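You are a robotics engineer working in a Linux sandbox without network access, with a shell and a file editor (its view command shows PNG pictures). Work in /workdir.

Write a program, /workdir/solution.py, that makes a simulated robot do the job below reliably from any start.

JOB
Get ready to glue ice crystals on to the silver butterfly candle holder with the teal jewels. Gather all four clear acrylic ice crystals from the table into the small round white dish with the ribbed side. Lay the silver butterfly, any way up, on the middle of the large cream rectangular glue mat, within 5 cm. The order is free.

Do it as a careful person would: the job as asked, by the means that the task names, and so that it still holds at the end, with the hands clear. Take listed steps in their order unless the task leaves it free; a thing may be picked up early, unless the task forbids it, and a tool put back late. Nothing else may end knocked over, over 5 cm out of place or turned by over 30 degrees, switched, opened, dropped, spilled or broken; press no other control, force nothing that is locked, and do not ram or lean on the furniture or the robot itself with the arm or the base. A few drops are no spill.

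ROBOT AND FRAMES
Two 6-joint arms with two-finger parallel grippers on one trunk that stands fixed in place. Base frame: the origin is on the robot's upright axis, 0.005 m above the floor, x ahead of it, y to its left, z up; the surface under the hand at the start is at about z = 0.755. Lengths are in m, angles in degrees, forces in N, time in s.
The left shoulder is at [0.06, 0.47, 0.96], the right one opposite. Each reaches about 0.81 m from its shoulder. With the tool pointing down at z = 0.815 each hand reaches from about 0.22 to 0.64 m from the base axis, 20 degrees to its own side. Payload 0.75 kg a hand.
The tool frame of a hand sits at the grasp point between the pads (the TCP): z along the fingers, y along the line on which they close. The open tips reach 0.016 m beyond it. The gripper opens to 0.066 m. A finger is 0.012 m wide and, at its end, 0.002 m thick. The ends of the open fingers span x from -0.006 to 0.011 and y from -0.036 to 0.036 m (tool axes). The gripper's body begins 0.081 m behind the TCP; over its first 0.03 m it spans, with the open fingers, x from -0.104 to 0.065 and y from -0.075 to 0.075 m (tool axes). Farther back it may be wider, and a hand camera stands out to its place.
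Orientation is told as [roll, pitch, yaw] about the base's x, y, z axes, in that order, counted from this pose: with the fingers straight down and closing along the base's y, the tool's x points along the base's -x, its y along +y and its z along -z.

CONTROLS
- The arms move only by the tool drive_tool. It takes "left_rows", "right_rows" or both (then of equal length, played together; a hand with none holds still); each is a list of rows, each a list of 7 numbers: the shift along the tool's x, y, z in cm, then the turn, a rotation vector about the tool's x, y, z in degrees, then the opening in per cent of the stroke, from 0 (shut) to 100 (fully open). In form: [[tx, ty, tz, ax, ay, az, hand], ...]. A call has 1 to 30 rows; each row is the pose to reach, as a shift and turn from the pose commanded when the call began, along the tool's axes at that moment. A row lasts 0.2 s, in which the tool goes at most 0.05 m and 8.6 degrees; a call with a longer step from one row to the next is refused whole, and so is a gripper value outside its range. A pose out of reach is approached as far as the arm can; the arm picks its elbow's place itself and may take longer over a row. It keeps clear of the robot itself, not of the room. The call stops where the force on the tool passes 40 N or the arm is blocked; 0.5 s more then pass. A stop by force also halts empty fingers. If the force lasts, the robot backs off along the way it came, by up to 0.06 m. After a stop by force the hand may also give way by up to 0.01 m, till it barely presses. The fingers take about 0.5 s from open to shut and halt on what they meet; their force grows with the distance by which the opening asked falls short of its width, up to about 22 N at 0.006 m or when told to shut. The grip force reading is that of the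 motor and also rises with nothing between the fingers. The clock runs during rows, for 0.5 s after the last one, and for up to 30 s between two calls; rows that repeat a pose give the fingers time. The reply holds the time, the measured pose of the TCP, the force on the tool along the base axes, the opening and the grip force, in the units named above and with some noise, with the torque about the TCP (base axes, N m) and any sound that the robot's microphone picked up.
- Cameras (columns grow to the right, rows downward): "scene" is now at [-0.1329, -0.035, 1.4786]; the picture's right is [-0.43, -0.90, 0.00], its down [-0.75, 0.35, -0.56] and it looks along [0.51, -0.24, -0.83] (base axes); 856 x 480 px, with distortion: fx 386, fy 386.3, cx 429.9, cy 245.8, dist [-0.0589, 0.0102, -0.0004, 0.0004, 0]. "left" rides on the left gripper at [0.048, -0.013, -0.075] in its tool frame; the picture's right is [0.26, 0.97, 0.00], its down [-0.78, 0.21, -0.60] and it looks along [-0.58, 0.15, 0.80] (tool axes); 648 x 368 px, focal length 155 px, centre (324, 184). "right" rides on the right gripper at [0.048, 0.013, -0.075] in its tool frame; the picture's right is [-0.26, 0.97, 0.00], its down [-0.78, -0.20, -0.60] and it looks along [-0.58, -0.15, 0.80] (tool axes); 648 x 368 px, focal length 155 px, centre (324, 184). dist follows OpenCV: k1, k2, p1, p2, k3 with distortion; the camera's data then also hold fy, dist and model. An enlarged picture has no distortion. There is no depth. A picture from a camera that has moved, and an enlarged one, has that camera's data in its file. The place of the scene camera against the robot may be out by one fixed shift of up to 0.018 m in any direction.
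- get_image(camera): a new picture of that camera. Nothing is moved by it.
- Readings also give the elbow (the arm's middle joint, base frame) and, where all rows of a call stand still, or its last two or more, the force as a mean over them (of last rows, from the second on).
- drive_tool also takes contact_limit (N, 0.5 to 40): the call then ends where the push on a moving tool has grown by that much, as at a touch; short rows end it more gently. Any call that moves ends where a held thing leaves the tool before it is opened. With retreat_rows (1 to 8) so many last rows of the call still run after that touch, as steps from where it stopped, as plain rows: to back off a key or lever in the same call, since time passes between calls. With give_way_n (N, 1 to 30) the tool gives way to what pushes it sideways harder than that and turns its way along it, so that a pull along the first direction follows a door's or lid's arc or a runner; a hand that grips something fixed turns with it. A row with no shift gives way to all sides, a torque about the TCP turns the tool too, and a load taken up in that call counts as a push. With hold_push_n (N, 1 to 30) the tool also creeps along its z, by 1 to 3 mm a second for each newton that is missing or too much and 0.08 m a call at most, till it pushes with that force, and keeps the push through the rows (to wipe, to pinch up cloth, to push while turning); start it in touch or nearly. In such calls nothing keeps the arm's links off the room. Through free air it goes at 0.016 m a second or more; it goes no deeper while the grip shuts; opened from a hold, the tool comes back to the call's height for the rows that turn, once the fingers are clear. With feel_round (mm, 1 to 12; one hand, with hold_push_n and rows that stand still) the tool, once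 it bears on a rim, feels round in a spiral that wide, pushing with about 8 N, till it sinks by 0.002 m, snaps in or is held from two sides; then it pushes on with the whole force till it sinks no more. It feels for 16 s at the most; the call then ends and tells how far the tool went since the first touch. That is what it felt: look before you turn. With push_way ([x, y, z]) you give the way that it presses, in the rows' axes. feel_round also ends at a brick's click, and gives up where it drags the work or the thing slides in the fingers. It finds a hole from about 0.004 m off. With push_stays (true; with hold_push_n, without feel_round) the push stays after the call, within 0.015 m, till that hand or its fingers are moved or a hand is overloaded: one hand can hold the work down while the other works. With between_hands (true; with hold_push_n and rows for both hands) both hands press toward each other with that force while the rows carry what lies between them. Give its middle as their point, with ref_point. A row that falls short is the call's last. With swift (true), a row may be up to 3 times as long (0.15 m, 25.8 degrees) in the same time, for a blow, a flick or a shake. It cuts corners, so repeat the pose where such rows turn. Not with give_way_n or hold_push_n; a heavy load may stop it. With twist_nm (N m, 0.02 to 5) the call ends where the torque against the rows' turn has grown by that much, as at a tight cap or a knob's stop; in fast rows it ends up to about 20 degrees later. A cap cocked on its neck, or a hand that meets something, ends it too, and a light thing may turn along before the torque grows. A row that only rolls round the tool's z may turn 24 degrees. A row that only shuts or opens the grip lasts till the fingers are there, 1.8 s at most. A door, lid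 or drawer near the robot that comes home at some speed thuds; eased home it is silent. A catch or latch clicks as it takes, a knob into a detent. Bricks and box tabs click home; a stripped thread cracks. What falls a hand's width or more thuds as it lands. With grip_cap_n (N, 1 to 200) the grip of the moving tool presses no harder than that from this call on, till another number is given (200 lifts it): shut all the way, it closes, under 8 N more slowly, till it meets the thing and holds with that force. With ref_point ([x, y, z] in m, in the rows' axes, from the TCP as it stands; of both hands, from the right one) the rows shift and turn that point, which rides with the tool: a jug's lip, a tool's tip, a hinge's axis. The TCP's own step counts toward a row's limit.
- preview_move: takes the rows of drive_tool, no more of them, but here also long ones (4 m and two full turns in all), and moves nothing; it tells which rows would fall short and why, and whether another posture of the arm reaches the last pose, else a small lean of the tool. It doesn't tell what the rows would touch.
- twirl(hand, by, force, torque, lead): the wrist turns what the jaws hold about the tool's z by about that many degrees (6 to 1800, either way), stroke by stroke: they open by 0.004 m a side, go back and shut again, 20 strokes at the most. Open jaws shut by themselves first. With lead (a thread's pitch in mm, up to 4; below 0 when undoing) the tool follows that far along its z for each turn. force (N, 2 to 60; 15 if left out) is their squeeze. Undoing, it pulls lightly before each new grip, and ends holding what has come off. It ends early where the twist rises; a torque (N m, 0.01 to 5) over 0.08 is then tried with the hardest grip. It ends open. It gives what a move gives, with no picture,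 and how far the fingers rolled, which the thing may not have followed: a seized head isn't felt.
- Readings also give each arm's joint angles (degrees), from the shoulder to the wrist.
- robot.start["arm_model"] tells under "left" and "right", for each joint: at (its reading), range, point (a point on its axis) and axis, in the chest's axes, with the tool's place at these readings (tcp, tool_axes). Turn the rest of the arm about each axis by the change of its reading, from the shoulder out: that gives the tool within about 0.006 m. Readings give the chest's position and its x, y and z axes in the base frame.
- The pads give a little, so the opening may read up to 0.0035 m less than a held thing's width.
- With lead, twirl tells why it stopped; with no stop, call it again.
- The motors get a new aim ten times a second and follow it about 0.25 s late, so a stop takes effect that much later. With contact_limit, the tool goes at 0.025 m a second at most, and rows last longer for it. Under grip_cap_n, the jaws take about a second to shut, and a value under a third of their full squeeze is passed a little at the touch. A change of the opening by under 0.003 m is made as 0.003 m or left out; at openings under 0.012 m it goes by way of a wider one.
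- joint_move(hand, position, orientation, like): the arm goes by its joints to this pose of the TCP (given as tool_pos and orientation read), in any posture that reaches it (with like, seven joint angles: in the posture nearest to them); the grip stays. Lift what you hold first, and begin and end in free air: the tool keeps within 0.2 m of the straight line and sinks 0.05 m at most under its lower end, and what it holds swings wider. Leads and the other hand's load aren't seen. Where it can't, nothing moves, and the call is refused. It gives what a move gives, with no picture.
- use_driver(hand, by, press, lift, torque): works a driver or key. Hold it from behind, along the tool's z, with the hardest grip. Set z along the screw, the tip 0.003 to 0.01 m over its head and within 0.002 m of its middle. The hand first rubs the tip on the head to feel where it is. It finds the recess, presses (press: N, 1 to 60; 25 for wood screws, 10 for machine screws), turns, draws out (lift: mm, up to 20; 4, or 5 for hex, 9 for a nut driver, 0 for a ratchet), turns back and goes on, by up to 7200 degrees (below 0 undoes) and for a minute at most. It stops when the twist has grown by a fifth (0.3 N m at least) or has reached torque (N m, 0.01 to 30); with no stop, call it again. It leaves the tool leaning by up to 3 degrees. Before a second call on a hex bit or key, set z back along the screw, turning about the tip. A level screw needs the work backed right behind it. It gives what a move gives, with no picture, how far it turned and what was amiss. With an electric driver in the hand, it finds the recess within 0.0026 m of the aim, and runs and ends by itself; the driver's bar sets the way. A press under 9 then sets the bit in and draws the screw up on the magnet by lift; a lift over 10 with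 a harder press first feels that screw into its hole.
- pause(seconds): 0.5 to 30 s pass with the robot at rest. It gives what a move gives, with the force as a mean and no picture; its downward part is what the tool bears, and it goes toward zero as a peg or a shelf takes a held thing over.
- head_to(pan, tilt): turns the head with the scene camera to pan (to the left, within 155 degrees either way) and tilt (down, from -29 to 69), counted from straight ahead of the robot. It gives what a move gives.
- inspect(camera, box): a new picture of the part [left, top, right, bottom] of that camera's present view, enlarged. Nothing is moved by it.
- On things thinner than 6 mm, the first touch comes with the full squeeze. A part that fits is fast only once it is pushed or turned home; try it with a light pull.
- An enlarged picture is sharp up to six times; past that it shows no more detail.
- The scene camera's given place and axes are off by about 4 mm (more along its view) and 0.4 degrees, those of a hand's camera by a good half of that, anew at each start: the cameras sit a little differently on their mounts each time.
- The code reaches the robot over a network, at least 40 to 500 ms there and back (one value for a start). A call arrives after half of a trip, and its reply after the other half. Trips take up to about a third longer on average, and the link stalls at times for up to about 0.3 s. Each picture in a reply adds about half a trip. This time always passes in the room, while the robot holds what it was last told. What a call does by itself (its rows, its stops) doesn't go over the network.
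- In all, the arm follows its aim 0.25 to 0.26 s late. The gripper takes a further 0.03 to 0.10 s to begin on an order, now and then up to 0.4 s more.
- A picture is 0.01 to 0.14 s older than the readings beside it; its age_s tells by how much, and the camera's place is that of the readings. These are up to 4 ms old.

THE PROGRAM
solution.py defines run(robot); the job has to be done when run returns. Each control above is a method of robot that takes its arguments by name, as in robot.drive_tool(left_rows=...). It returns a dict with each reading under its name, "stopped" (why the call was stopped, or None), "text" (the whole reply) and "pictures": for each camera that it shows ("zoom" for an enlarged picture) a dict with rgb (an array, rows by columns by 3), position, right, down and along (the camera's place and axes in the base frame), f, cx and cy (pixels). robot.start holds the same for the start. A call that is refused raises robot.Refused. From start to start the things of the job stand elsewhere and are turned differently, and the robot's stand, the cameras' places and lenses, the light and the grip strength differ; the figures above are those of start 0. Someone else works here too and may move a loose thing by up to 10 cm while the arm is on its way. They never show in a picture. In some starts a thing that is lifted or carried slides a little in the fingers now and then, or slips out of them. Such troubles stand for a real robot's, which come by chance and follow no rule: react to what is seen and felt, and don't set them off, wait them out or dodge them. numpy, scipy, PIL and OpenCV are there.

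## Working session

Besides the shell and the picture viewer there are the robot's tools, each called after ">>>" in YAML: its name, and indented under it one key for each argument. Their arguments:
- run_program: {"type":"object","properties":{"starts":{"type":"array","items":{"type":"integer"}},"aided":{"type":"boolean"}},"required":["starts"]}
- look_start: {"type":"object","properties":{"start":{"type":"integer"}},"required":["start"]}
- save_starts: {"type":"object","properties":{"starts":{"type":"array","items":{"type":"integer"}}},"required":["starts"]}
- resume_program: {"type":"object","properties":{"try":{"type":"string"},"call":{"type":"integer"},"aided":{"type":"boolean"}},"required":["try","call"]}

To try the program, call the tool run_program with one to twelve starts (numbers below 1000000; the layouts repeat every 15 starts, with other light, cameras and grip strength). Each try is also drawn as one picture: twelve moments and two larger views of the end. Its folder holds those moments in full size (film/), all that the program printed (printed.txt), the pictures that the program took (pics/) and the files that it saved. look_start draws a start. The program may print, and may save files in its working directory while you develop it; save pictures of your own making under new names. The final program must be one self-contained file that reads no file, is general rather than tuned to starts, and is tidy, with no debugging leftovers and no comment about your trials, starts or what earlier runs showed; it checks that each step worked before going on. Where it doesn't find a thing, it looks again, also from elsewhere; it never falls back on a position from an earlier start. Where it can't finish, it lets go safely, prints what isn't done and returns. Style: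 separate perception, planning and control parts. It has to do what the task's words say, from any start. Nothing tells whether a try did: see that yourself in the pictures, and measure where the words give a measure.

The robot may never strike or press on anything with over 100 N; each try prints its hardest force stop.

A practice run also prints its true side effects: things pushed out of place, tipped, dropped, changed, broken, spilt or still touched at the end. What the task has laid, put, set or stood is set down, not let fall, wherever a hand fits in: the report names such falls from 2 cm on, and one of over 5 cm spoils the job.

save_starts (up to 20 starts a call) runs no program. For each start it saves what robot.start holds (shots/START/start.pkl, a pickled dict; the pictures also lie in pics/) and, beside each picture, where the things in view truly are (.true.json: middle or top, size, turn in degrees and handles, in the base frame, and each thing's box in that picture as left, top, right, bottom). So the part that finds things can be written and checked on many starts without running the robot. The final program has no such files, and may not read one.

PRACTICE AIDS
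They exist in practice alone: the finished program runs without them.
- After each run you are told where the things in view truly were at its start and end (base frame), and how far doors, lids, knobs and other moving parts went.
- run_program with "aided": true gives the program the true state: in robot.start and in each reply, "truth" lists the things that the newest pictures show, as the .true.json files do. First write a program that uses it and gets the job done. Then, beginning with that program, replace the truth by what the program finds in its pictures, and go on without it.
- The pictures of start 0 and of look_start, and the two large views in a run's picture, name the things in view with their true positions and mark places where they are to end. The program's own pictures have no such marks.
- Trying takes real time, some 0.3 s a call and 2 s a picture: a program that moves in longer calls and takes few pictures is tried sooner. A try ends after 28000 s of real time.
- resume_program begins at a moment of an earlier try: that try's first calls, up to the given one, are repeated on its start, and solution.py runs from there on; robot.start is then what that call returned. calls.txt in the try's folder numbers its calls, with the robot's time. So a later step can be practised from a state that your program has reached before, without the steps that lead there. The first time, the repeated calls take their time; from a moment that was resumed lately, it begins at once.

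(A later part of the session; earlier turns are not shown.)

```bash
cd /workdir && ls runs/018_start121 && cat runs/018_start121/printed.txt | head -20 && grep -E "CRYSTAL|SETBACK|align|shut|open|touch|BUTTERFLY|scene" runs/018_start121/log.txt | cut -c1-220 | head -90
```

```text
calls.txt
film
film.png
log.txt
map018.jpg
map035.jpg
map103.jpg
map120.jpg
map138.jpg
map260.jpg
map278.jpg
map297.jpg
map315.jpg
map329.jpg
map345.jpg
map363.jpg
map383.jpg
map401.jpg
map415.jpg
map491.jpg
map509.jpg
map558.jpg
pics
printed.txt
seen.pkl
solution.py
Done: the crystals are in the dish and the butterfly lies on the mat.
[37 64] CRYSTAL left [0.2757 0.6335 0.762 ] 1.3205785 0.1922
[63 95]    touch 0.0016 [1.8 2.1 1.  1.3 1.9 1.  1.1 1.8 1.9 1.  1.1 1.9 2.  1.3 2.1 1.6 0.3 0.2] [0.2717 0.6233 0.7751]
[70 103]    shut 0.0172
[71 103]  align [-0.0046 -0.0142  0.0025] 0.7575 [-0.0046 -0.0142  0.0025]
[84 121]    touch 0.0021 [1.3 2.  2.4 2.1 2.6 1.5 0.5 0.5] [0.2549 0.7656 0.786 ]
[85 122]    open 0.0242 0.0237
[87 124]    open 0.0342 0.0342
[141 236] CRYSTAL left [0.1102 0.759  0.7645] 1.2075858 0.0449
[160 257]    touch 0.0018 [0.5 2.4 1.2 2.5 1.3 2.7 1.  2.5 1.8 0.9 0.2] [0.1096 0.7663 0.7762]
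[164 262]    shut 0.0176
[165 262]  align [-0.0039 -0.0119  0.004 ] 0.759 [-0.0042 -0.013   0.0032]
[185 287]    no touch 0.002 [1.3 2.9 1.5 2.3 1.4 1.5 0.4 2.7 1.7 1.2 1.7 0.3 1.4 1.1 2.8] [0.2465 0.7604 0.7859]
[186 289]    open 0.0244 0.0244
[188 291]    open 0.0344 0.0344
[188 291] CRYSTAL left [0.0321 0.6727 0.7652] 0.789222 0.1705
[213 318]    touch 0.0012 [1.  1.  0.8 0.9 1.2 1.4 2.2 1.2 0.7 0.9 1.7 0.9 0.7 1.8 0.8 0.5 0.2] [0.0376 0.6765 0.7762]
[220 327]    shut 0.0185
[221 327]  align [-0.0035 -0.0143  0.0035] 0.7585 [-0.0039 -0.0142  0.0035]
[240 350]    no touch 0.0021 [1.3 1.9 1.5 1.9 1.8 1.1 1.9 0.4 2.7 1.8 2.5 0.5 2.6 1. ] [0.2591 0.7686 0.7885]
[241 351]    open 0.0251 0.025
[243 353]    open 0.0351 0.0351
[329 483] CRYSTAL None [0.5724 1.0352 0.7655] 0.651292 None
[415 633] CRYSTAL None [0.574  1.0358 0.7655] 0.61187613 None
[415 633] CRYSTAL None [0.8977 1.1155 0.7655] 0.5558284 None
[415 633] CRYSTAL None [0.7485 1.0888 0.7655] 0.47302425 None
[415 633] CRYSTAL left [0.282  0.8251 0.7655] 0.0 2.1607
[419 667] CRYSTAL left [0.225  0.635  0.7655] 0.0 0.0996
[444 697]    touch 0.0012 [1.  1.9 0.8 1.2 0.6 2.  0.7 1.4 1.3 1.5 1.3 0.3 0.8 1.4 1.5 0.4 0.1] [0.1907 0.6209 0.7755]
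[449 704]    shut 0.0206
[450 704]  align [-0.0432 -0.0349  0.0026] 0.7576 [-0.0039 -0.0142  0.0031]
[469 727]    touch 0.0021 [2.4 1.6 1.6 0.9 1.  0.9 2.  1.  2.2 1.1 1.7 0.3 0.1] [0.25   0.7616 0.7929]
[470 728]    open 0.0257 0.0256
[472 731]    open 0.0357 0.0357
[511 788] BUTTERFLY off 0.3464
[522 802]    shut 0.0019
[538 821]    touch 0.0028 [2.6 0.8 2.7 3.1 2.8 2.8 2.1 1.5 0.5 0.2] [0.467  0.7018 0.8379]
[539 823]    open 0.026 0.025
[558 831] BUTTERFLY off 0.0086
```

```bash
cd /workdir && cat runs/018_start124/printed.txt | head; grep -n -i -B6 -A3 "SETBACK" runs/018_start124/log.txt | cut -c1-400 | head -40; head -20 runs/018_start124/calls.txt | cut -c1-250; cat dev/spy.py
```

```text
Trying again: the right arm stopped: stopped in row 15 (right hand): the arm was blocked; the commanded pose is now the measured one
Done: the crystals are in the dish and the butterfly lies on the mat.
1-[4 14] STOPPED drive_tool stopped in row 15 (right hand): the arm was blocked; the commanded pose is now the measured one [2.0, 0.5, 1.3] [-5.5, -11.9, -10.5]
2:[4 14] SETBACK the right arm stopped: stopped in row 15 (right hand): the arm was blocked; the commanded pose is now the measured one
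3-[24 25] SCENE [1153 2067] dish (array([0.4873, 0.3638, 0.8029]), 0.99, '') mat (array([0.4505, 0.0976, 0.755 ]), 0.96, '') bf (array([0.6542, 0.3668, 0.7762]), 0.97, '')
4-[24 25]   c [0.3864 0.4151 0.762 ] 1.26  out 0.931 leak 0.00361 busy 0.717 ring 0.054 tint 0.0123 foreign 0
5-[24 25]   c [0.4877 0.6354 0.762 ] 1.20  out 0.903 leak 0.000396 busy 0.599 ring 0.0407 tint 0.0108 foreign -1.54e-18
1 1.1 s joint_move
2 6.0 s drive_tool
3 9.2 s joint_move
4 13.7 s drive_tool
5 17.1 s joint_move
6 24.0 s drive_tool
7 25.4 s drive_tool
8 25.8 s get_image
9 26.4 s inspect
10 26.9 s inspect
11 27.5 s inspect
12 28.1 s inspect
13 28.8 s inspect
14 29.3 s inspect
15 29.9 s inspect
16 30.4 s inspect
17 31.0 s inspect
18 31.7 s inspect
19 32.4 s inspect
20 32.9 s inspect


import pickle as _pk, time as _time
np.set_printoptions(suppress=True, linewidth=220, precision=4)
_S = dict(call=0, truth=[], t=0, seen=[])
def note(*a):
    with open("log.txt", "a") as f: print("[%d %.0f]" % (_S["call"], _S["t"]), *[round(float(x), 4) if isinstance(x, float) else x for x in a], file=f)
def _keep(kind, **kw):
    _S["seen"].append(dict(kind=kind, call=_S["call"], truth=[t for t in _S["truth"] if any(k in t["name"] for k in ("crystal", "dish", "butterfly", "mat"))], **kw))
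    _pk.dump(_S["seen"], open("seen.pkl", "wb"))
def _err(key, p):
    T = [np.array(t.get("centre", t.get("top"))) for t in _S["truth"] if key in t["name"]]
    return min(((p - t) * 1000 for t in T), key=np.linalg.norm).round() if T else ""
def _info(c): return " ".join(f"{k} {v:.3g}" for k, v in (c.info or {}).items())
def note_scene(s, view):
    _S["truth"] = _S.get("wide", [])
    note("SCENE", view.size, "dish", s.dish and (s.dish.rim, round(float(s.dish.score), 2), _err("bead dish", s.dish.rim)), "mat", s.mat and (s.mat.middle, round(float(s.mat.score), 2), _err("mat", s.mat.middle)), "bf", s.butterfly and (s.butterfly.middle, round(float(s.butterfly.score), 2), _err("jewelled", s.butterfly.middle)))
    for c in s.crystals[:8]: note("  c", c.position, "%.2f" % c.score, _err("crystal", c.position), _info(c))
    im = np.ascontiguousarray(np.clip(view.rgb, 0, 255).astype(np.uint8)[:, :, ::-1]); ip = lambda p: tuple(int(v) for v in view.project(p))
    for c in s.crystals: cv2.circle(im, ip(c.position), 22, (0, 0, 255), 1); cv2.putText(im, "%.2f" % c.score, ip(c.position + [.022, 0, 0]), 0, 0.7, (0, 0, 255), 2)
    for p in s.spots: cv2.circle(im, ip(p), 1, (0, 160, 0), 1)
    for p in (s.dish and s.dish.rim, s.mat and s.mat.middle, s.butterfly and s.butterfly.middle):
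        if p is not None: cv2.circle(im, ip(p), 6, (255, 0, 0), 2)
    cv2.imwrite("map%03d.jpg" % _S["call"], im)
    _keep("scene", first=_S["widecall"], position=view.position, table=s.table, corners=view.on_level([[0, 0], view.size - 1], s.table))
def note_crystal(p, e, r, c):
    note("  crystal", e, c and ((c.position - e) * 1000).round(1), c and "%.2f" % c.score, c and _err("crystal", c.position), c and _info(c)); _keep("crystal", position=p.position, expected=e, radius=r)
def note_dish(p, e, d):
    note("  dish", e, d and ((d.rim - e) * 1000).round(1), d and "%.2f" % d.score, d and _err("bead dish", d.rim)); _keep("dish", position=p.position, expected=e)
def note_hold(arm):
    p = arm.look(arm.pose.place_of(CRYSTAL_SEAT), 0.04); _keep("hold", position=p.position)
def note_butterfly(p, e, b, arm):
    b = find_butterfly_near.last; h = b.inverse() @ arm.pose
    note("  butterfly", b.middle, "%.2f" % b.score, "d", ((b.position - e.position) * 1000).round(1), np.degrees(e.turn_to(b)).round(1), _err("jewelled", b.middle), "tip", (h.place_of(FINGERTIP) * 1000).round(1), "z", h.axes[:, 2].round(2), "w", arm.width)
    _keep("butterfly", position=p.position, expected=(e.position, e.axes), found=(b.position, b.axes), hand=(arm.pose.position, arm.pose.axes), width=arm.width)
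class Spy:
    def __init__(s, r): s._r = r; s.start = r.start; s.Refused = r.Refused
    def __getattr__(s, n):
        def f(**kw):
            try: r = getattr(s._r, n)(**kw)
            except s.Refused as e: note("REFUSED", n, e); raise
            _S["call"] += 1; _S["t"] = r.get("time_s", _S["t"])
            if r.get("pictures"): _S["truth"] = r.get("truth", [])
            if n == "get_image" and kw["camera"] == "scene": _S["wide"] = _S["truth"]; _S["widecall"] = _S["call"]
            if r.get("stopped"): note("STOPPED", n, r["stopped"], r.get("left_ft_force"), r.get("right_ft_force"))
            extra = [l for l in r.get("text", "").splitlines() if any(k in l for k in ("sound", "short", "reach", "clear"))]
            if extra: note("TEXT", extra)
            return r
        return f
```

View /workdir/runs/018_start121/film.png

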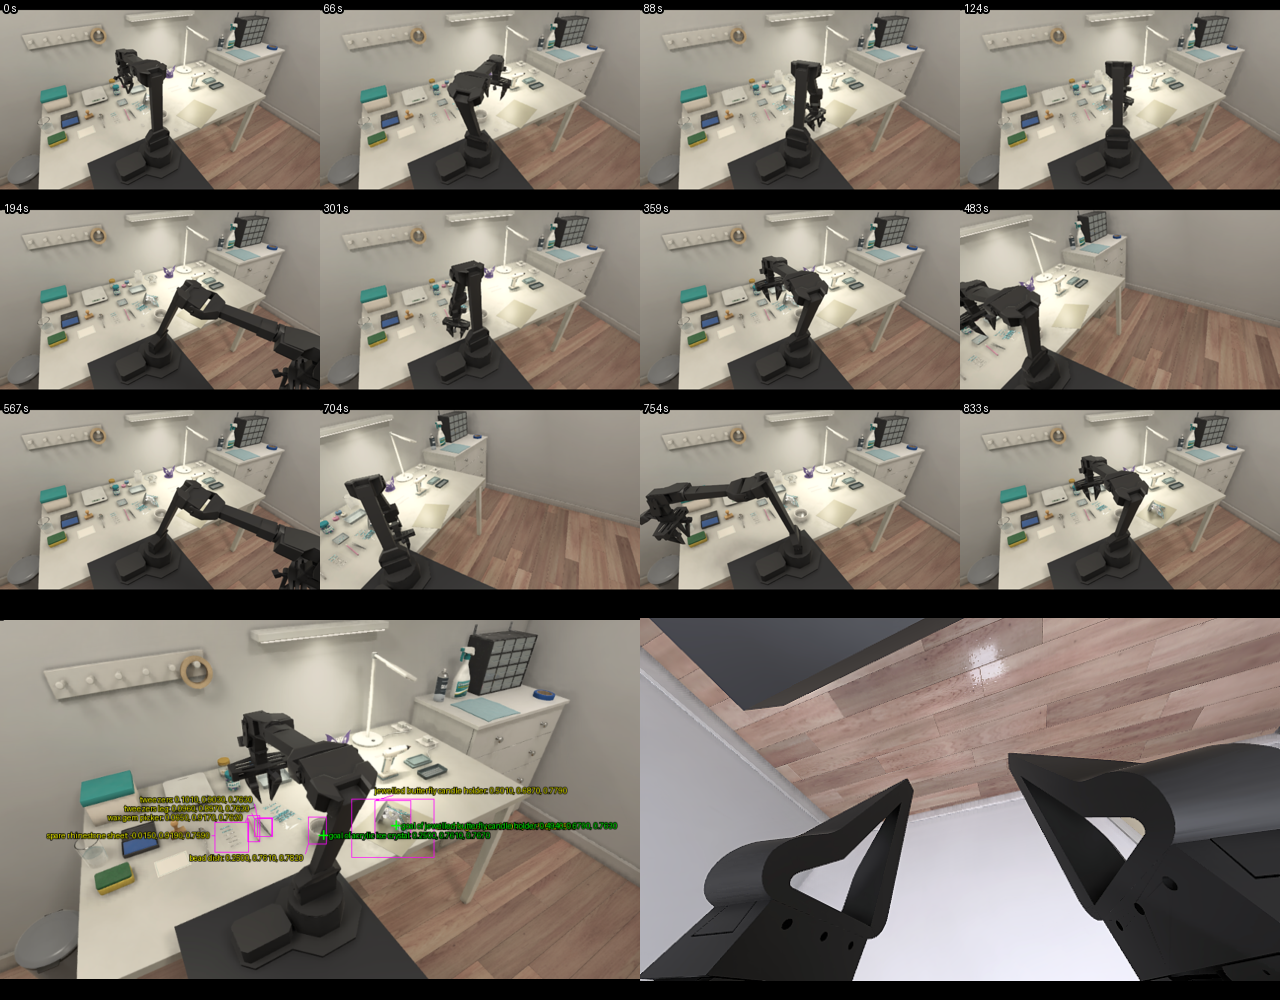

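View /workdir/runs/018_start124/film.png

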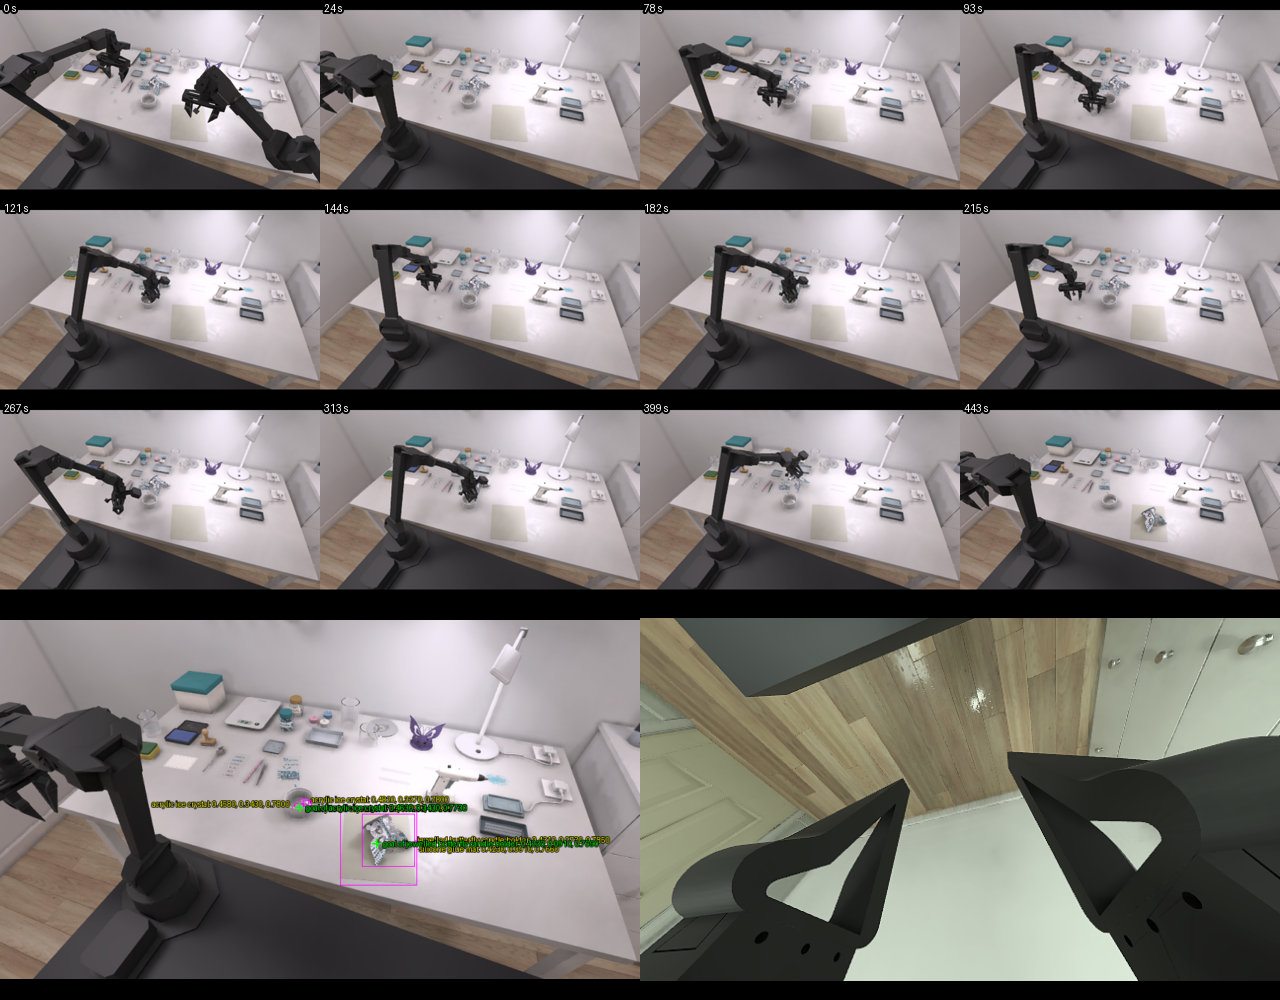

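```bash
cd /workdir && ls runs/018_start124/pics | head -20; ls runs/018_start124/film; cat dev/show.py; ls runs/018_start121/pics | tail -60 | tr '\n' ' '
```

```text
000_left.json
000_left.png
000_right.json
000_right.png
000_scene.json
000_scene.png
011_scene.json
011_scene.png
012_zoom.json
012_zoom.png
013_zoom.json
013_zoom.png
014_zoom.json
014_zoom.png
015_zoom.json
015_zoom.png
016_zoom.json
016_zoom.png
017_zoom.json
017_zoom.png
00_0s.png
01_24s.png
02_78s.png
03_93s.png
04_121s.png
05_144s.png
06_182s.png
07_215s.png
08_267s.png
09_313s.png
10_399s.png
11_443s.png
from per import *
# show.py RUN call call ...
d='/workdir/runs/'+sys.argv[1]; F=files(d); ims=[]
for c in sys.argv[2:]:
    if ':' in c: r,c=c.split(':'); F=files('/workdir/runs/'+r)
    im=cv2.imread(F[int(c)]); im=cv2.resize(im,(648,368)); txt(im,c); ims.append(im)
while len(ims)%2: ims.append(ims[0]*0)
cv2.imwrite('/workdir/tmp/m.png',np.vstack([np.hstack(ims[i:i+2]) for i in range(0,len(ims),2)]))
535_zoom.json 535_zoom.png 536_zoom.json 536_zoom.png 537_zoom.json 537_zoom.png 538_zoom.json 538_zoom.png 539_zoom.json 539_zoom.png 540_zoom.json 540_zoom.png 541_zoom.json 541_zoom.png 542_zoom.json 542_zoom.png 543_zoom.json 543_zoom.png 550_zoom.json 550_zoom.png 552_zoom.json 552_zoom.png 555_zoom.json 555_zoom.png 558_zoom.json 558_zoom.png 560_zoom.json 560_zoom.png 562_zoom.json 562_zoom.png 579_scene.json 579_scene.png 580_zoom.json 580_zoom.png 581_zoom.json 581_zoom.png 582_zoom.json 582_zoom.png 583_zoom.json 583_zoom.png 584_zoom.json 584_zoom.png 585_zoom.json 585_zoom.png 586_zoom.json 586_zoom.png 587_zoom.json 587_zoom.png 588_zoom.json 588_zoom.png 589_zoom.json 589_zoom.png 590_zoom.json 590_zoom.png 591_zoom.json 591_zoom.png 592_zoom.json 592_zoom.png 593_zoom.json 593_zoom.png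 
```

```bash
cd /workdir && python3 - <<'E'
import cv2,numpy as np
ims=[]
for n in (491,509,558):
    im=cv2.imread(f'runs/018_start121/map{n}.jpg'); print(im.shape)
    ims.append(cv2.resize(im,(600,int(600*im.shape[0]/im.shape[1]))))
h=max(i.shape[0] for i in ims)
cv2.imwrite('tmp/m.png',np.hstack([np.pad(i,((0,h-i.shape[0]),(0,0),(0,0))) for i in ims]))
E
grep -E "^\[(4[4-9][0-9]|5[0-9][0-9]) " runs/018_start121/log.txt | grep -E "SCENE|dish|  c " | cut -c1-260; cat runs/018_start124/pics/000_right.json
```

```text
(1280, 1662, 3)
(1253, 1662, 3)
(1280, 1662, 3)
[453 709]   dish [0.2515 0.7643 0.8043] [-0.2 -3.5  1. ] 1.23 
[491 738] SCENE [1662 1280] dish None mat (array([0.499 , 0.6894, 0.7581]), 0.92, '') bf None
[509 754] SCENE [1662 1253] dish (array([0.2514, 0.7649, 0.8044]), 1.04, '') mat (array([0.4989, 0.6895, 0.7581]), 0.93, '') bf (array([0.2784, 0.9567, 0.777 ]), 0.98, '')
[558 831] SCENE [1662 1280] dish (array([0.7858, 0.8198, 0.8042]), 0.71, '') mat (array([0.4989, 0.6894, 0.7581]), 0.89, '') bf (array([0.5063, 0.6938, 0.7773]), 0.99, '')
{"position": [0.2407, 0.0509, 1.07], "right": [0.2535, 0.9673, -0.0134], "down": [0.7798, -0.1961, 0.5945], "along": [0.5724, -0.1611, -0.804], "f": 155.3, "cx": 324.0, "cy": 184.0, "age_s": 0.024}
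```

View /workdir/tmp/m.png

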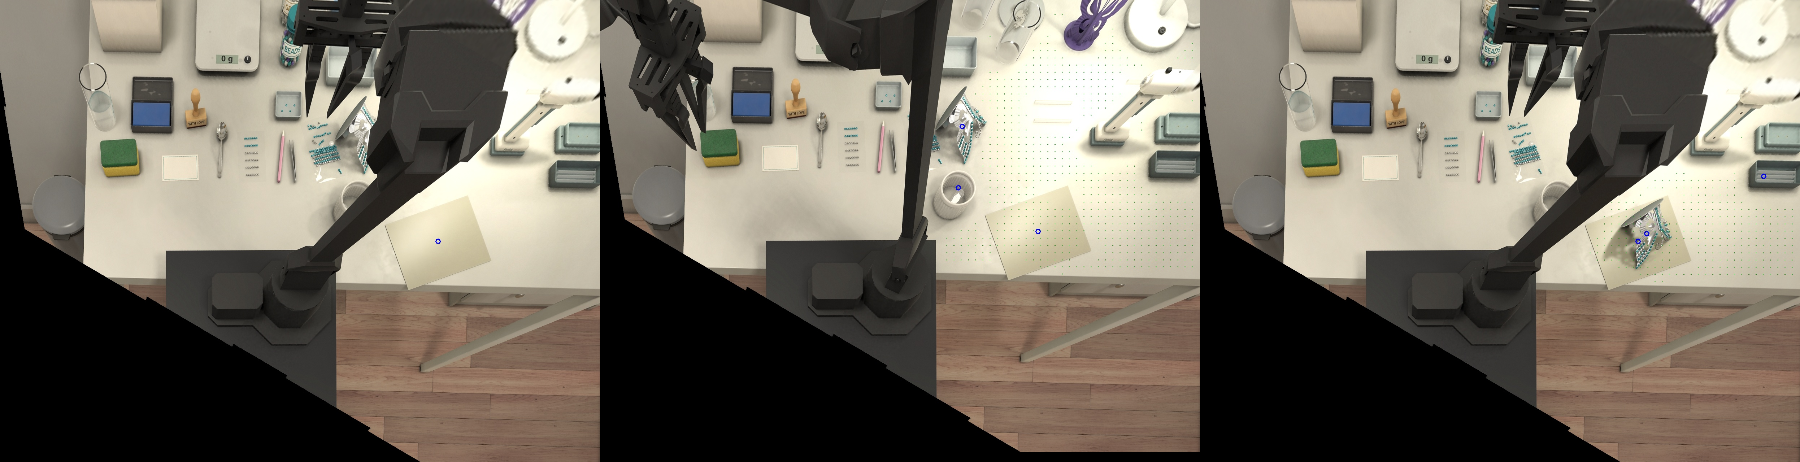

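```bash
cd /workdir && cat src/10_picture.py src/11_crystal.py
```

```text
# ----------------------------------------------------------------------------------------------
# Perception
# ----------------------------------------------------------------------------------------------

@dataclass
class Picture:
    """An image with its camera; the rows of axes are the picture's right, down and along."""
    rgb: np.ndarray
    position: np.ndarray
    axes: np.ndarray
    focal: np.ndarray
    centre: np.ndarray
    distortion: np.ndarray = field(default_factory=lambda: np.zeros(5))

    @classmethod
    def from_reply(cls, data):
        return cls(np.asarray(data["rgb"], np.float32), np.array(data["position"], float),
                   np.array([data["right"], data["down"], data["along"]], float),
                   np.array([data["f"], data.get("fy", data["f"])], float),
                   np.array([data["cx"], data["cy"]], float) - 0.5,
                   np.array(data.get("dist", np.zeros(5)), float))

    @property
    def size(self):
        return np.array(self.rgb.shape[1::-1])

    def project(self, points):
        """Pixels of points in the base frame; points out of view land far outside."""
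        local = (np.asarray(points) - self.position) @ self.axes.T
        plane = local[..., :2] / np.maximum(local[..., 2:], 1e-4)
        if self.distortion.any():
            k1, k2, p1, p2, k3 = self.distortion
            x, y = plane[..., :1], plane[..., 1:]
            r2 = np.minimum(x * x + y * y, 4.0)
            plane = (plane * (1 + k1 * r2 + k2 * r2 ** 2 + k3 * r2 ** 3 + 2 * (p2 * x + p1 * y))
                     + r2 * [p2, p1])
        return np.clip(plane * self.focal + self.centre, -3e4, 3e4)

    def rays(self, pixels):
        plane = (np.asarray(pixels, float) - self.centre) / self.focal
        if self.distortion.any():
            plane = cv2.undistortPoints(plane.reshape(-1, 1, 2), np.eye(3),
                                        self.distortion).reshape(plane.shape)
        return plane @ self.axes[:2] + self.axes[2]

    def on_level(self, pixels, z):
        """Where the rays through the pixels meet the level plane at height z."""
        rays = self.rays(pixels)
        return self.position + rays * (z - self.position[2]) / np.minimum(rays[..., 2:], -1e-3)

    def scale_at(self, point):
        """Pixels per metre at a point."""
        return self.focal[0] / max((point - self.position) @ self.axes[2], 0.02)

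    def shows(self, points, margin=0):
        pixels = self.project(points)
        return np.all((pixels >= margin) & (pixels < self.size - margin), axis=-1)

    def carried_by(self, pose):
        return replace(self, position=pose.place_of(self.position), axes=self.axes @ pose.axes.T)

    def overhead(self, middle, extent, step, along=-UP):
        """The same view with the camera turned to look down, step metres a pixel at middle.
        What lies outside the view is black."""
        size = np.round(np.broadcast_to(extent, 2) / step).astype(int)
        down = unit(np.cross(along, [1, 0, 0]))
        axes = np.array([np.cross(down, along), down, along])
        offset = axes @ (middle - self.position) / step
        view = Picture(None, self.position, axes, np.full(2, offset[2]),
                       (size - 1) / 2 - offset[:2])
        pixels = np.stack(np.meshgrid(np.arange(size[0]), np.arange(size[1])), axis=-1)
        source = self.project(self.position + view.rays(pixels)).astype(np.float32)
        smooth = blur(self.rgb, np.clip(0.35 * step * self.scale_at(middle), 0.1, 3))
        view.rgb = cv2.remap(smooth, source, None, cv2.INTER_LINEAR)
        view.rgb[np.any((source < 0) | (source > self.size - 1), axis=-1)] = 0
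        return view

    def facing(self, middle, extent, step):
        """The same view with the camera turned to look straight at middle."""
        return self.overhead(middle, extent, step, unit(middle - self.position))


def blur(image, sigma):
    return cv2.GaussianBlur(np.asarray(image, np.float32), (0, 0), float(sigma))


def masked_blur(image, mask, sigma):
    return blur(image * mask, sigma) / np.maximum(blur(mask, sigma), 1e-3)


def sample(image, pixels):
    """Interpolated values of a one-channel image; zero outside it."""
    return ndimage.map_coordinates(image, [pixels[..., 1], pixels[..., 0]], order=1)


def read_at(image, offset):
    """For each pixel, the image's value at an offset from it."""
    return np.roll(image, -np.round(offset).astype(int), axis=(1, 0))


def peaks(score, spacing, least, count):
    """Pixels of the highest local maxima, best first."""
    rows, columns = np.nonzero((score == ndimage.maximum_filter(score, spacing)) & (score > least))
    order = np.argsort(-score[rows, columns])[:count]
    return np.stack([columns[order], rows[order]], axis=1).astype(float)


def local_median(image, window, percentile=50):
    small = cv2.resize(image, None, fx=11 / window, fy=11 / window, interpolation=cv2.INTER_AREA)
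    filtered = ndimage.percentile_filter(small, percentile, 11)
    return cv2.resize(filtered, image.shape[::-1], interpolation=cv2.INTER_LINEAR)


def light_and_blue(rgb):
    """Log brightness and log blue-to-warm ratio; their local differences ignore the exposure."""
    logs = np.log(rgb + 2)
    return logs.mean(axis=2), logs[..., 2] - 0.7 * logs[..., 0] - 0.3 * logs[..., 1]


def climb(stages, dimensions):
    """Cross-entropy search from zero for the parameters with the highest score. Each stage
    scores a batch of parameter rows, the later ones more sharply."""
    random = np.random.default_rng(0)
    mean, covariance = np.zeros(dimensions), np.eye(dimensions)
    for score in stages:
        for _ in range(8):
            tries = random.multivariate_normal(mean, covariance, 250)
            elite = tries[np.argsort(-score(tries))[:30]]
            mean = elite.mean(axis=0)
            covariance = 0.3 * covariance + 0.9 * np.cov(elite.T) + 1e-5 * np.eye(dimensions)
    return mean


def stitch(overview, tiles, low, high, step):
    """Blend enlarged parts of the overview into one overhead picture between two corners."""
    size = np.round((high - low)[:2] / step).astype(int)
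    whole = overview.overhead((low + high) / 2, size * step, step)
    total = whole.rgb * 1e-3
    weights = np.full(total.shape[:2], 1e-3, np.float32)
    for tile in tiles:
        corners = np.array([[0, 0], [1, 0], [1, 1], [0, 1]]) * (tile.size - 1)
        warp = cv2.getPerspectiveTransform(
            np.float32(corners), np.float32(whole.project(tile.position + tile.rays(corners))))
        ramps = [np.minimum(np.arange(n), np.arange(n)[::-1]).clip(0, 60) / 60 for n in tile.size]
        weight = cv2.warpPerspective(np.float32(np.outer(ramps[1], ramps[0])), warp, size)
        part = cv2.warpPerspective(blur(tile.rgb, 0.5), warp, size)
        inside = weight > 0.5
        if inside.any():
            gain = np.median((whole.rgb[inside] + 1) / (part[inside] + 1), axis=0)
            total += part * gain * weight[..., None]
            weights += weight
    return replace(whole, rgb=total / weights[..., None])


@dataclass
class Crystal:
    """The yaw is that of the long axis; the clutter around is given as offsets."""
    position: np.ndarray
    yaw: float
    score: float
    clutter: np.ndarray = field(default_factory=lambda: np.zeros((0, 3)))
    info: dict = None  #DEV

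    def width_along(self, direction):
        return 2 * np.linalg.norm(direction @ about_z(self.yaw) * CRYSTAL_RADII)


def distinct(crystals):
    """The sightings, best first, without repeats."""
    kept = []
    for crystal in sorted(crystals, key=lambda c: -c.score):
        if all(flat_distance(crystal.position, other.position) > 0.018 for other in kept):
            kept.append(crystal)
    return kept


EDGE_NORMALS = circle(24)[:12, :2]
FAINT_SIGHTING, FAIR_SIGHTING, CLEAR_SIGHTING = 0.28, 0.45, 0.65


def faint_edges(grey, mm, width):
    """For each normal, a map (0 to 1) of the straight edges that stand out of the grain.
    Smooth shading gives none. mm and width, the edges' blur, are in pixels."""
    reach = int(max(5 * mm, 6.6 * width))
    offsets = np.stack(np.meshgrid(*[np.arange(-reach, reach + 1)] * 2), axis=-1)
    responses = []
    for normal in EDGE_NORMALS:
        across, along = offsets @ normal, offsets @ [-normal[1], normal[0]]
        fine, coarse = (across * np.exp(-0.5 * (across / sigma) ** 2 - 0.5 * (along / (2 * mm)) ** 2)
                        for sigma in (width, 2.2 * width))
        kernel = fine / np.sum(fine * across) - coarse / np.sum(coarse * across)
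        responses.append(np.abs(cv2.filter2D(grey, -1, kernel / kernel[across > 0].sum())))
    strength = np.max(responses, axis=0)
    grain = np.maximum(local_median(strength, 50 * mm, 30),
                       max(np.percentile(strength[grey >= 0.5 * np.percentile(grey, 90)], 20), 0.3))
    edges = np.clip((strength / grain - 2.1) / 1.8, 0, 1)
    edges *= strength > 0.55 * ndimage.maximum_filter(strength, int(4 * mm) | 1)
    return np.array([edges * (response > 0.8 * strength) for response in responses])


class CrystalFinder:
    """Finds a crystal near the middle of a view. A clear crystal shows as a lone cluster of faint
    straight edges, a little bluer than the table, with nothing dark or colourful in it."""
    MM = 2

    def __init__(self, picture, expected, radius):
        mm = self.MM
        self.view = picture.facing(expected, 2 * radius + 0.06, 0.001 / mm)
        self.expected, self.radius = expected, radius
        light, self.blue = light_and_blue(blur(self.view.rgb, 0.7 * mm))
        dark = np.float32(light < np.percentile(light, 90) - 1.0)
        fingers = cv2.dilate(cv2.erode(dark, np.ones((5 * mm + 1,) * 2)), np.ones((12 * mm + 1,) * 2))
        tint = self.blue - local_median(self.blue, 56 * mm)
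        self.foreign = np.float32((dark > 0) | (light - local_median(light, 56 * mm) < -0.4)
                                  | (tint < -0.08) | (tint > 0.16))
        self.clutter = self.foreign * (1 - fingers)
        width = mm * max(0.55, 750 / picture.scale_at(expected))
        edges = faint_edges(self.view.rgb.mean(axis=2), mm, width) * (1 - fingers)
        self.busy = np.minimum(4 * blur(edges.max(axis=0), 1.2 * mm), 1)
        edges *= 1 - cv2.dilate(self.foreign, np.ones((4 * mm + 1,) * 2))
        self.sides = [np.tanh(6 * blur(side, 1.3 * mm))
                      for side in ndimage.maximum_filter1d(edges, 3, axis=0, mode="wrap")]

    def match(self, yaw):
        """For each pixel, how well a crystal with this yaw fits there."""
        shape = self.view.axes[:2] @ about_z(yaw) * CRYSTAL_RADII * 1000 * self.MM
        shape = shape @ shape.T
        outline, runs_on = [], []
        for (k, normal), way in product(enumerate(EDGE_NORMALS), (-1, 1)):
            outline.append(read_at(self.sides[k], way * shape @ normal / np.sqrt(normal @ shape @ normal)))
            border = (normal @ np.linalg.inv(shape) @ normal) ** -0.5
            runs_on.append(np.minimum(*(read_at(self.sides[k - 6], way * normal * (border + gap * self.MM))
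                                        for gap in (3, 7))))
        outline, runs_on = np.mean(outline, axis=0), np.max(runs_on, axis=0)
        offsets = np.stack(np.meshgrid(*[np.arange(-24 * self.MM, 24 * self.MM + 1)] * 2), axis=-1)
        body = np.sum(offsets @ np.linalg.inv(shape) * offsets, axis=2) < 1
        ring = np.abs(ndimage.distance_transform_edt(~body) / self.MM - 6.5) < 3

        def mean(image, region):
            return cv2.filter2D(np.float32(image), -1, region / region.sum())

        plain = 1.001 - self.foreign
        inner, outer = (mean(self.blue * plain, part) / mean(plain, part) for part in (body, ring))
        self.parts = dict(out=outline, leak=runs_on, busy=mean(self.busy, body), ring=mean(self.busy, ring), tint=inner - outer, foreign=mean(self.foreign, body))  #DEV
        return (outline + 0.3 * mean(self.busy, body) - mean(self.busy, ring) - 0.3 * runs_on
                + 0.25 * np.tanh((inner - outer) / 0.015) - 3 * mean(self.foreign, body))

    def find(self):
        """The best match within the radius, preferring the expected place."""
        pixels = np.stack(np.meshgrid(*map(np.arange, self.view.size)), axis=-1)
        points = self.view.on_level(pixels, self.expected[2])
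        off = flat_distance(points, self.expected) / self.radius
        yaws = np.radians(np.arange(0, 180, 15))
        scores = np.array([self.match(yaw) for yaw in yaws])
        turn, row, column = np.unravel_index(np.argmax(scores - 0.25 * off ** 2 - 10 * (off > 1)), scores.shape)
        clutter = points[::4, ::4][self.clutter[::4, ::4] > 0] - points[row, column]
        distances = np.linalg.norm(clutter, axis=1)
        crystal = Crystal(points[row, column], yaws[turn], scores[turn, row, column],
                          clutter[(distances > 0.016) & (distances < 0.04)])
        self.match(crystal.yaw); crystal.info = {k: float(v[row, column]) for k, v in self.parts.items()}  #DEV
        return crystal


def find_crystal_near(picture, expected, radius, least=FAIR_SIGHTING):
    crystal = CrystalFinder(picture, expected, radius).find()
    return crystal if crystal.score > least else None


def find_crystals(view, level, free):
    """The crystals in an overhead picture, a millimetre a pixel, that lie amid free surface."""
    grey = view.rgb.mean(axis=2)
    busy = np.minimum(4 * blur(faint_edges(grey, 1, 0.75).max(axis=0), 1.2), 1)
    calm = correlate_points(free * (1 - busy), 22 * circle(60)[:, :2])
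    dark = blur(grey < 0.65 * local_median(grey, 56), 4)
    promise = np.minimum(blur(busy, 7), 0.25 + 0.2 * blur(busy, 7)) * (calm - 0.25 - 2 * dark)
    spots = view.on_level(peaks(promise, 17, 0.02, 60), level)
    find_crystals.spots = spots  #DEV
    return [crystal for spot in spots if (crystal := find_crystal_near(view, spot, 0.016))]


def find_mount_error(picture, opening):
    """How far a hand camera sits from its given place, judged by the fingertips' inner corners.
    The picture is in the tool frame."""
    across, ahead = np.meshgrid(*[np.arange(-0.012, 0.012, 0.00025)] * 2)
    normals, targets = [], []
    for side in (-1, 1):
        corner = FINGERTIP + [FINGERTIP_WIDTH / 2, side * opening / 2, 0]
        patch = corner + np.stack([ahead, side * across, 0 * across], axis=-1)
        grey = sample(picture.rgb.mean(axis=2), picture.project(patch))
        finger, ground = np.percentile(grey, [8, 70])
        if not picture.shows(patch).all() or ground < 2 * finger + 10:
            return None
        labels, _ = ndimage.label(grey < (finger + ground) / 2)
        body = labels == np.bincount(labels[labels > 0]).argmax()
        ray = unit(patch[body][np.argmax((ahead - across)[body])] - picture.position)
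        normals.append(np.eye(3) - np.outer(ray, ray))
        targets.append(normals[-1] @ (corner - picture.position))
    error, misfit, *_ = np.linalg.lstsq(np.vstack(normals), np.hstack(targets), rcond=None)
    return error if np.linalg.norm(error) < 0.012 and misfit.sum() < 0.001 ** 2 else None
```

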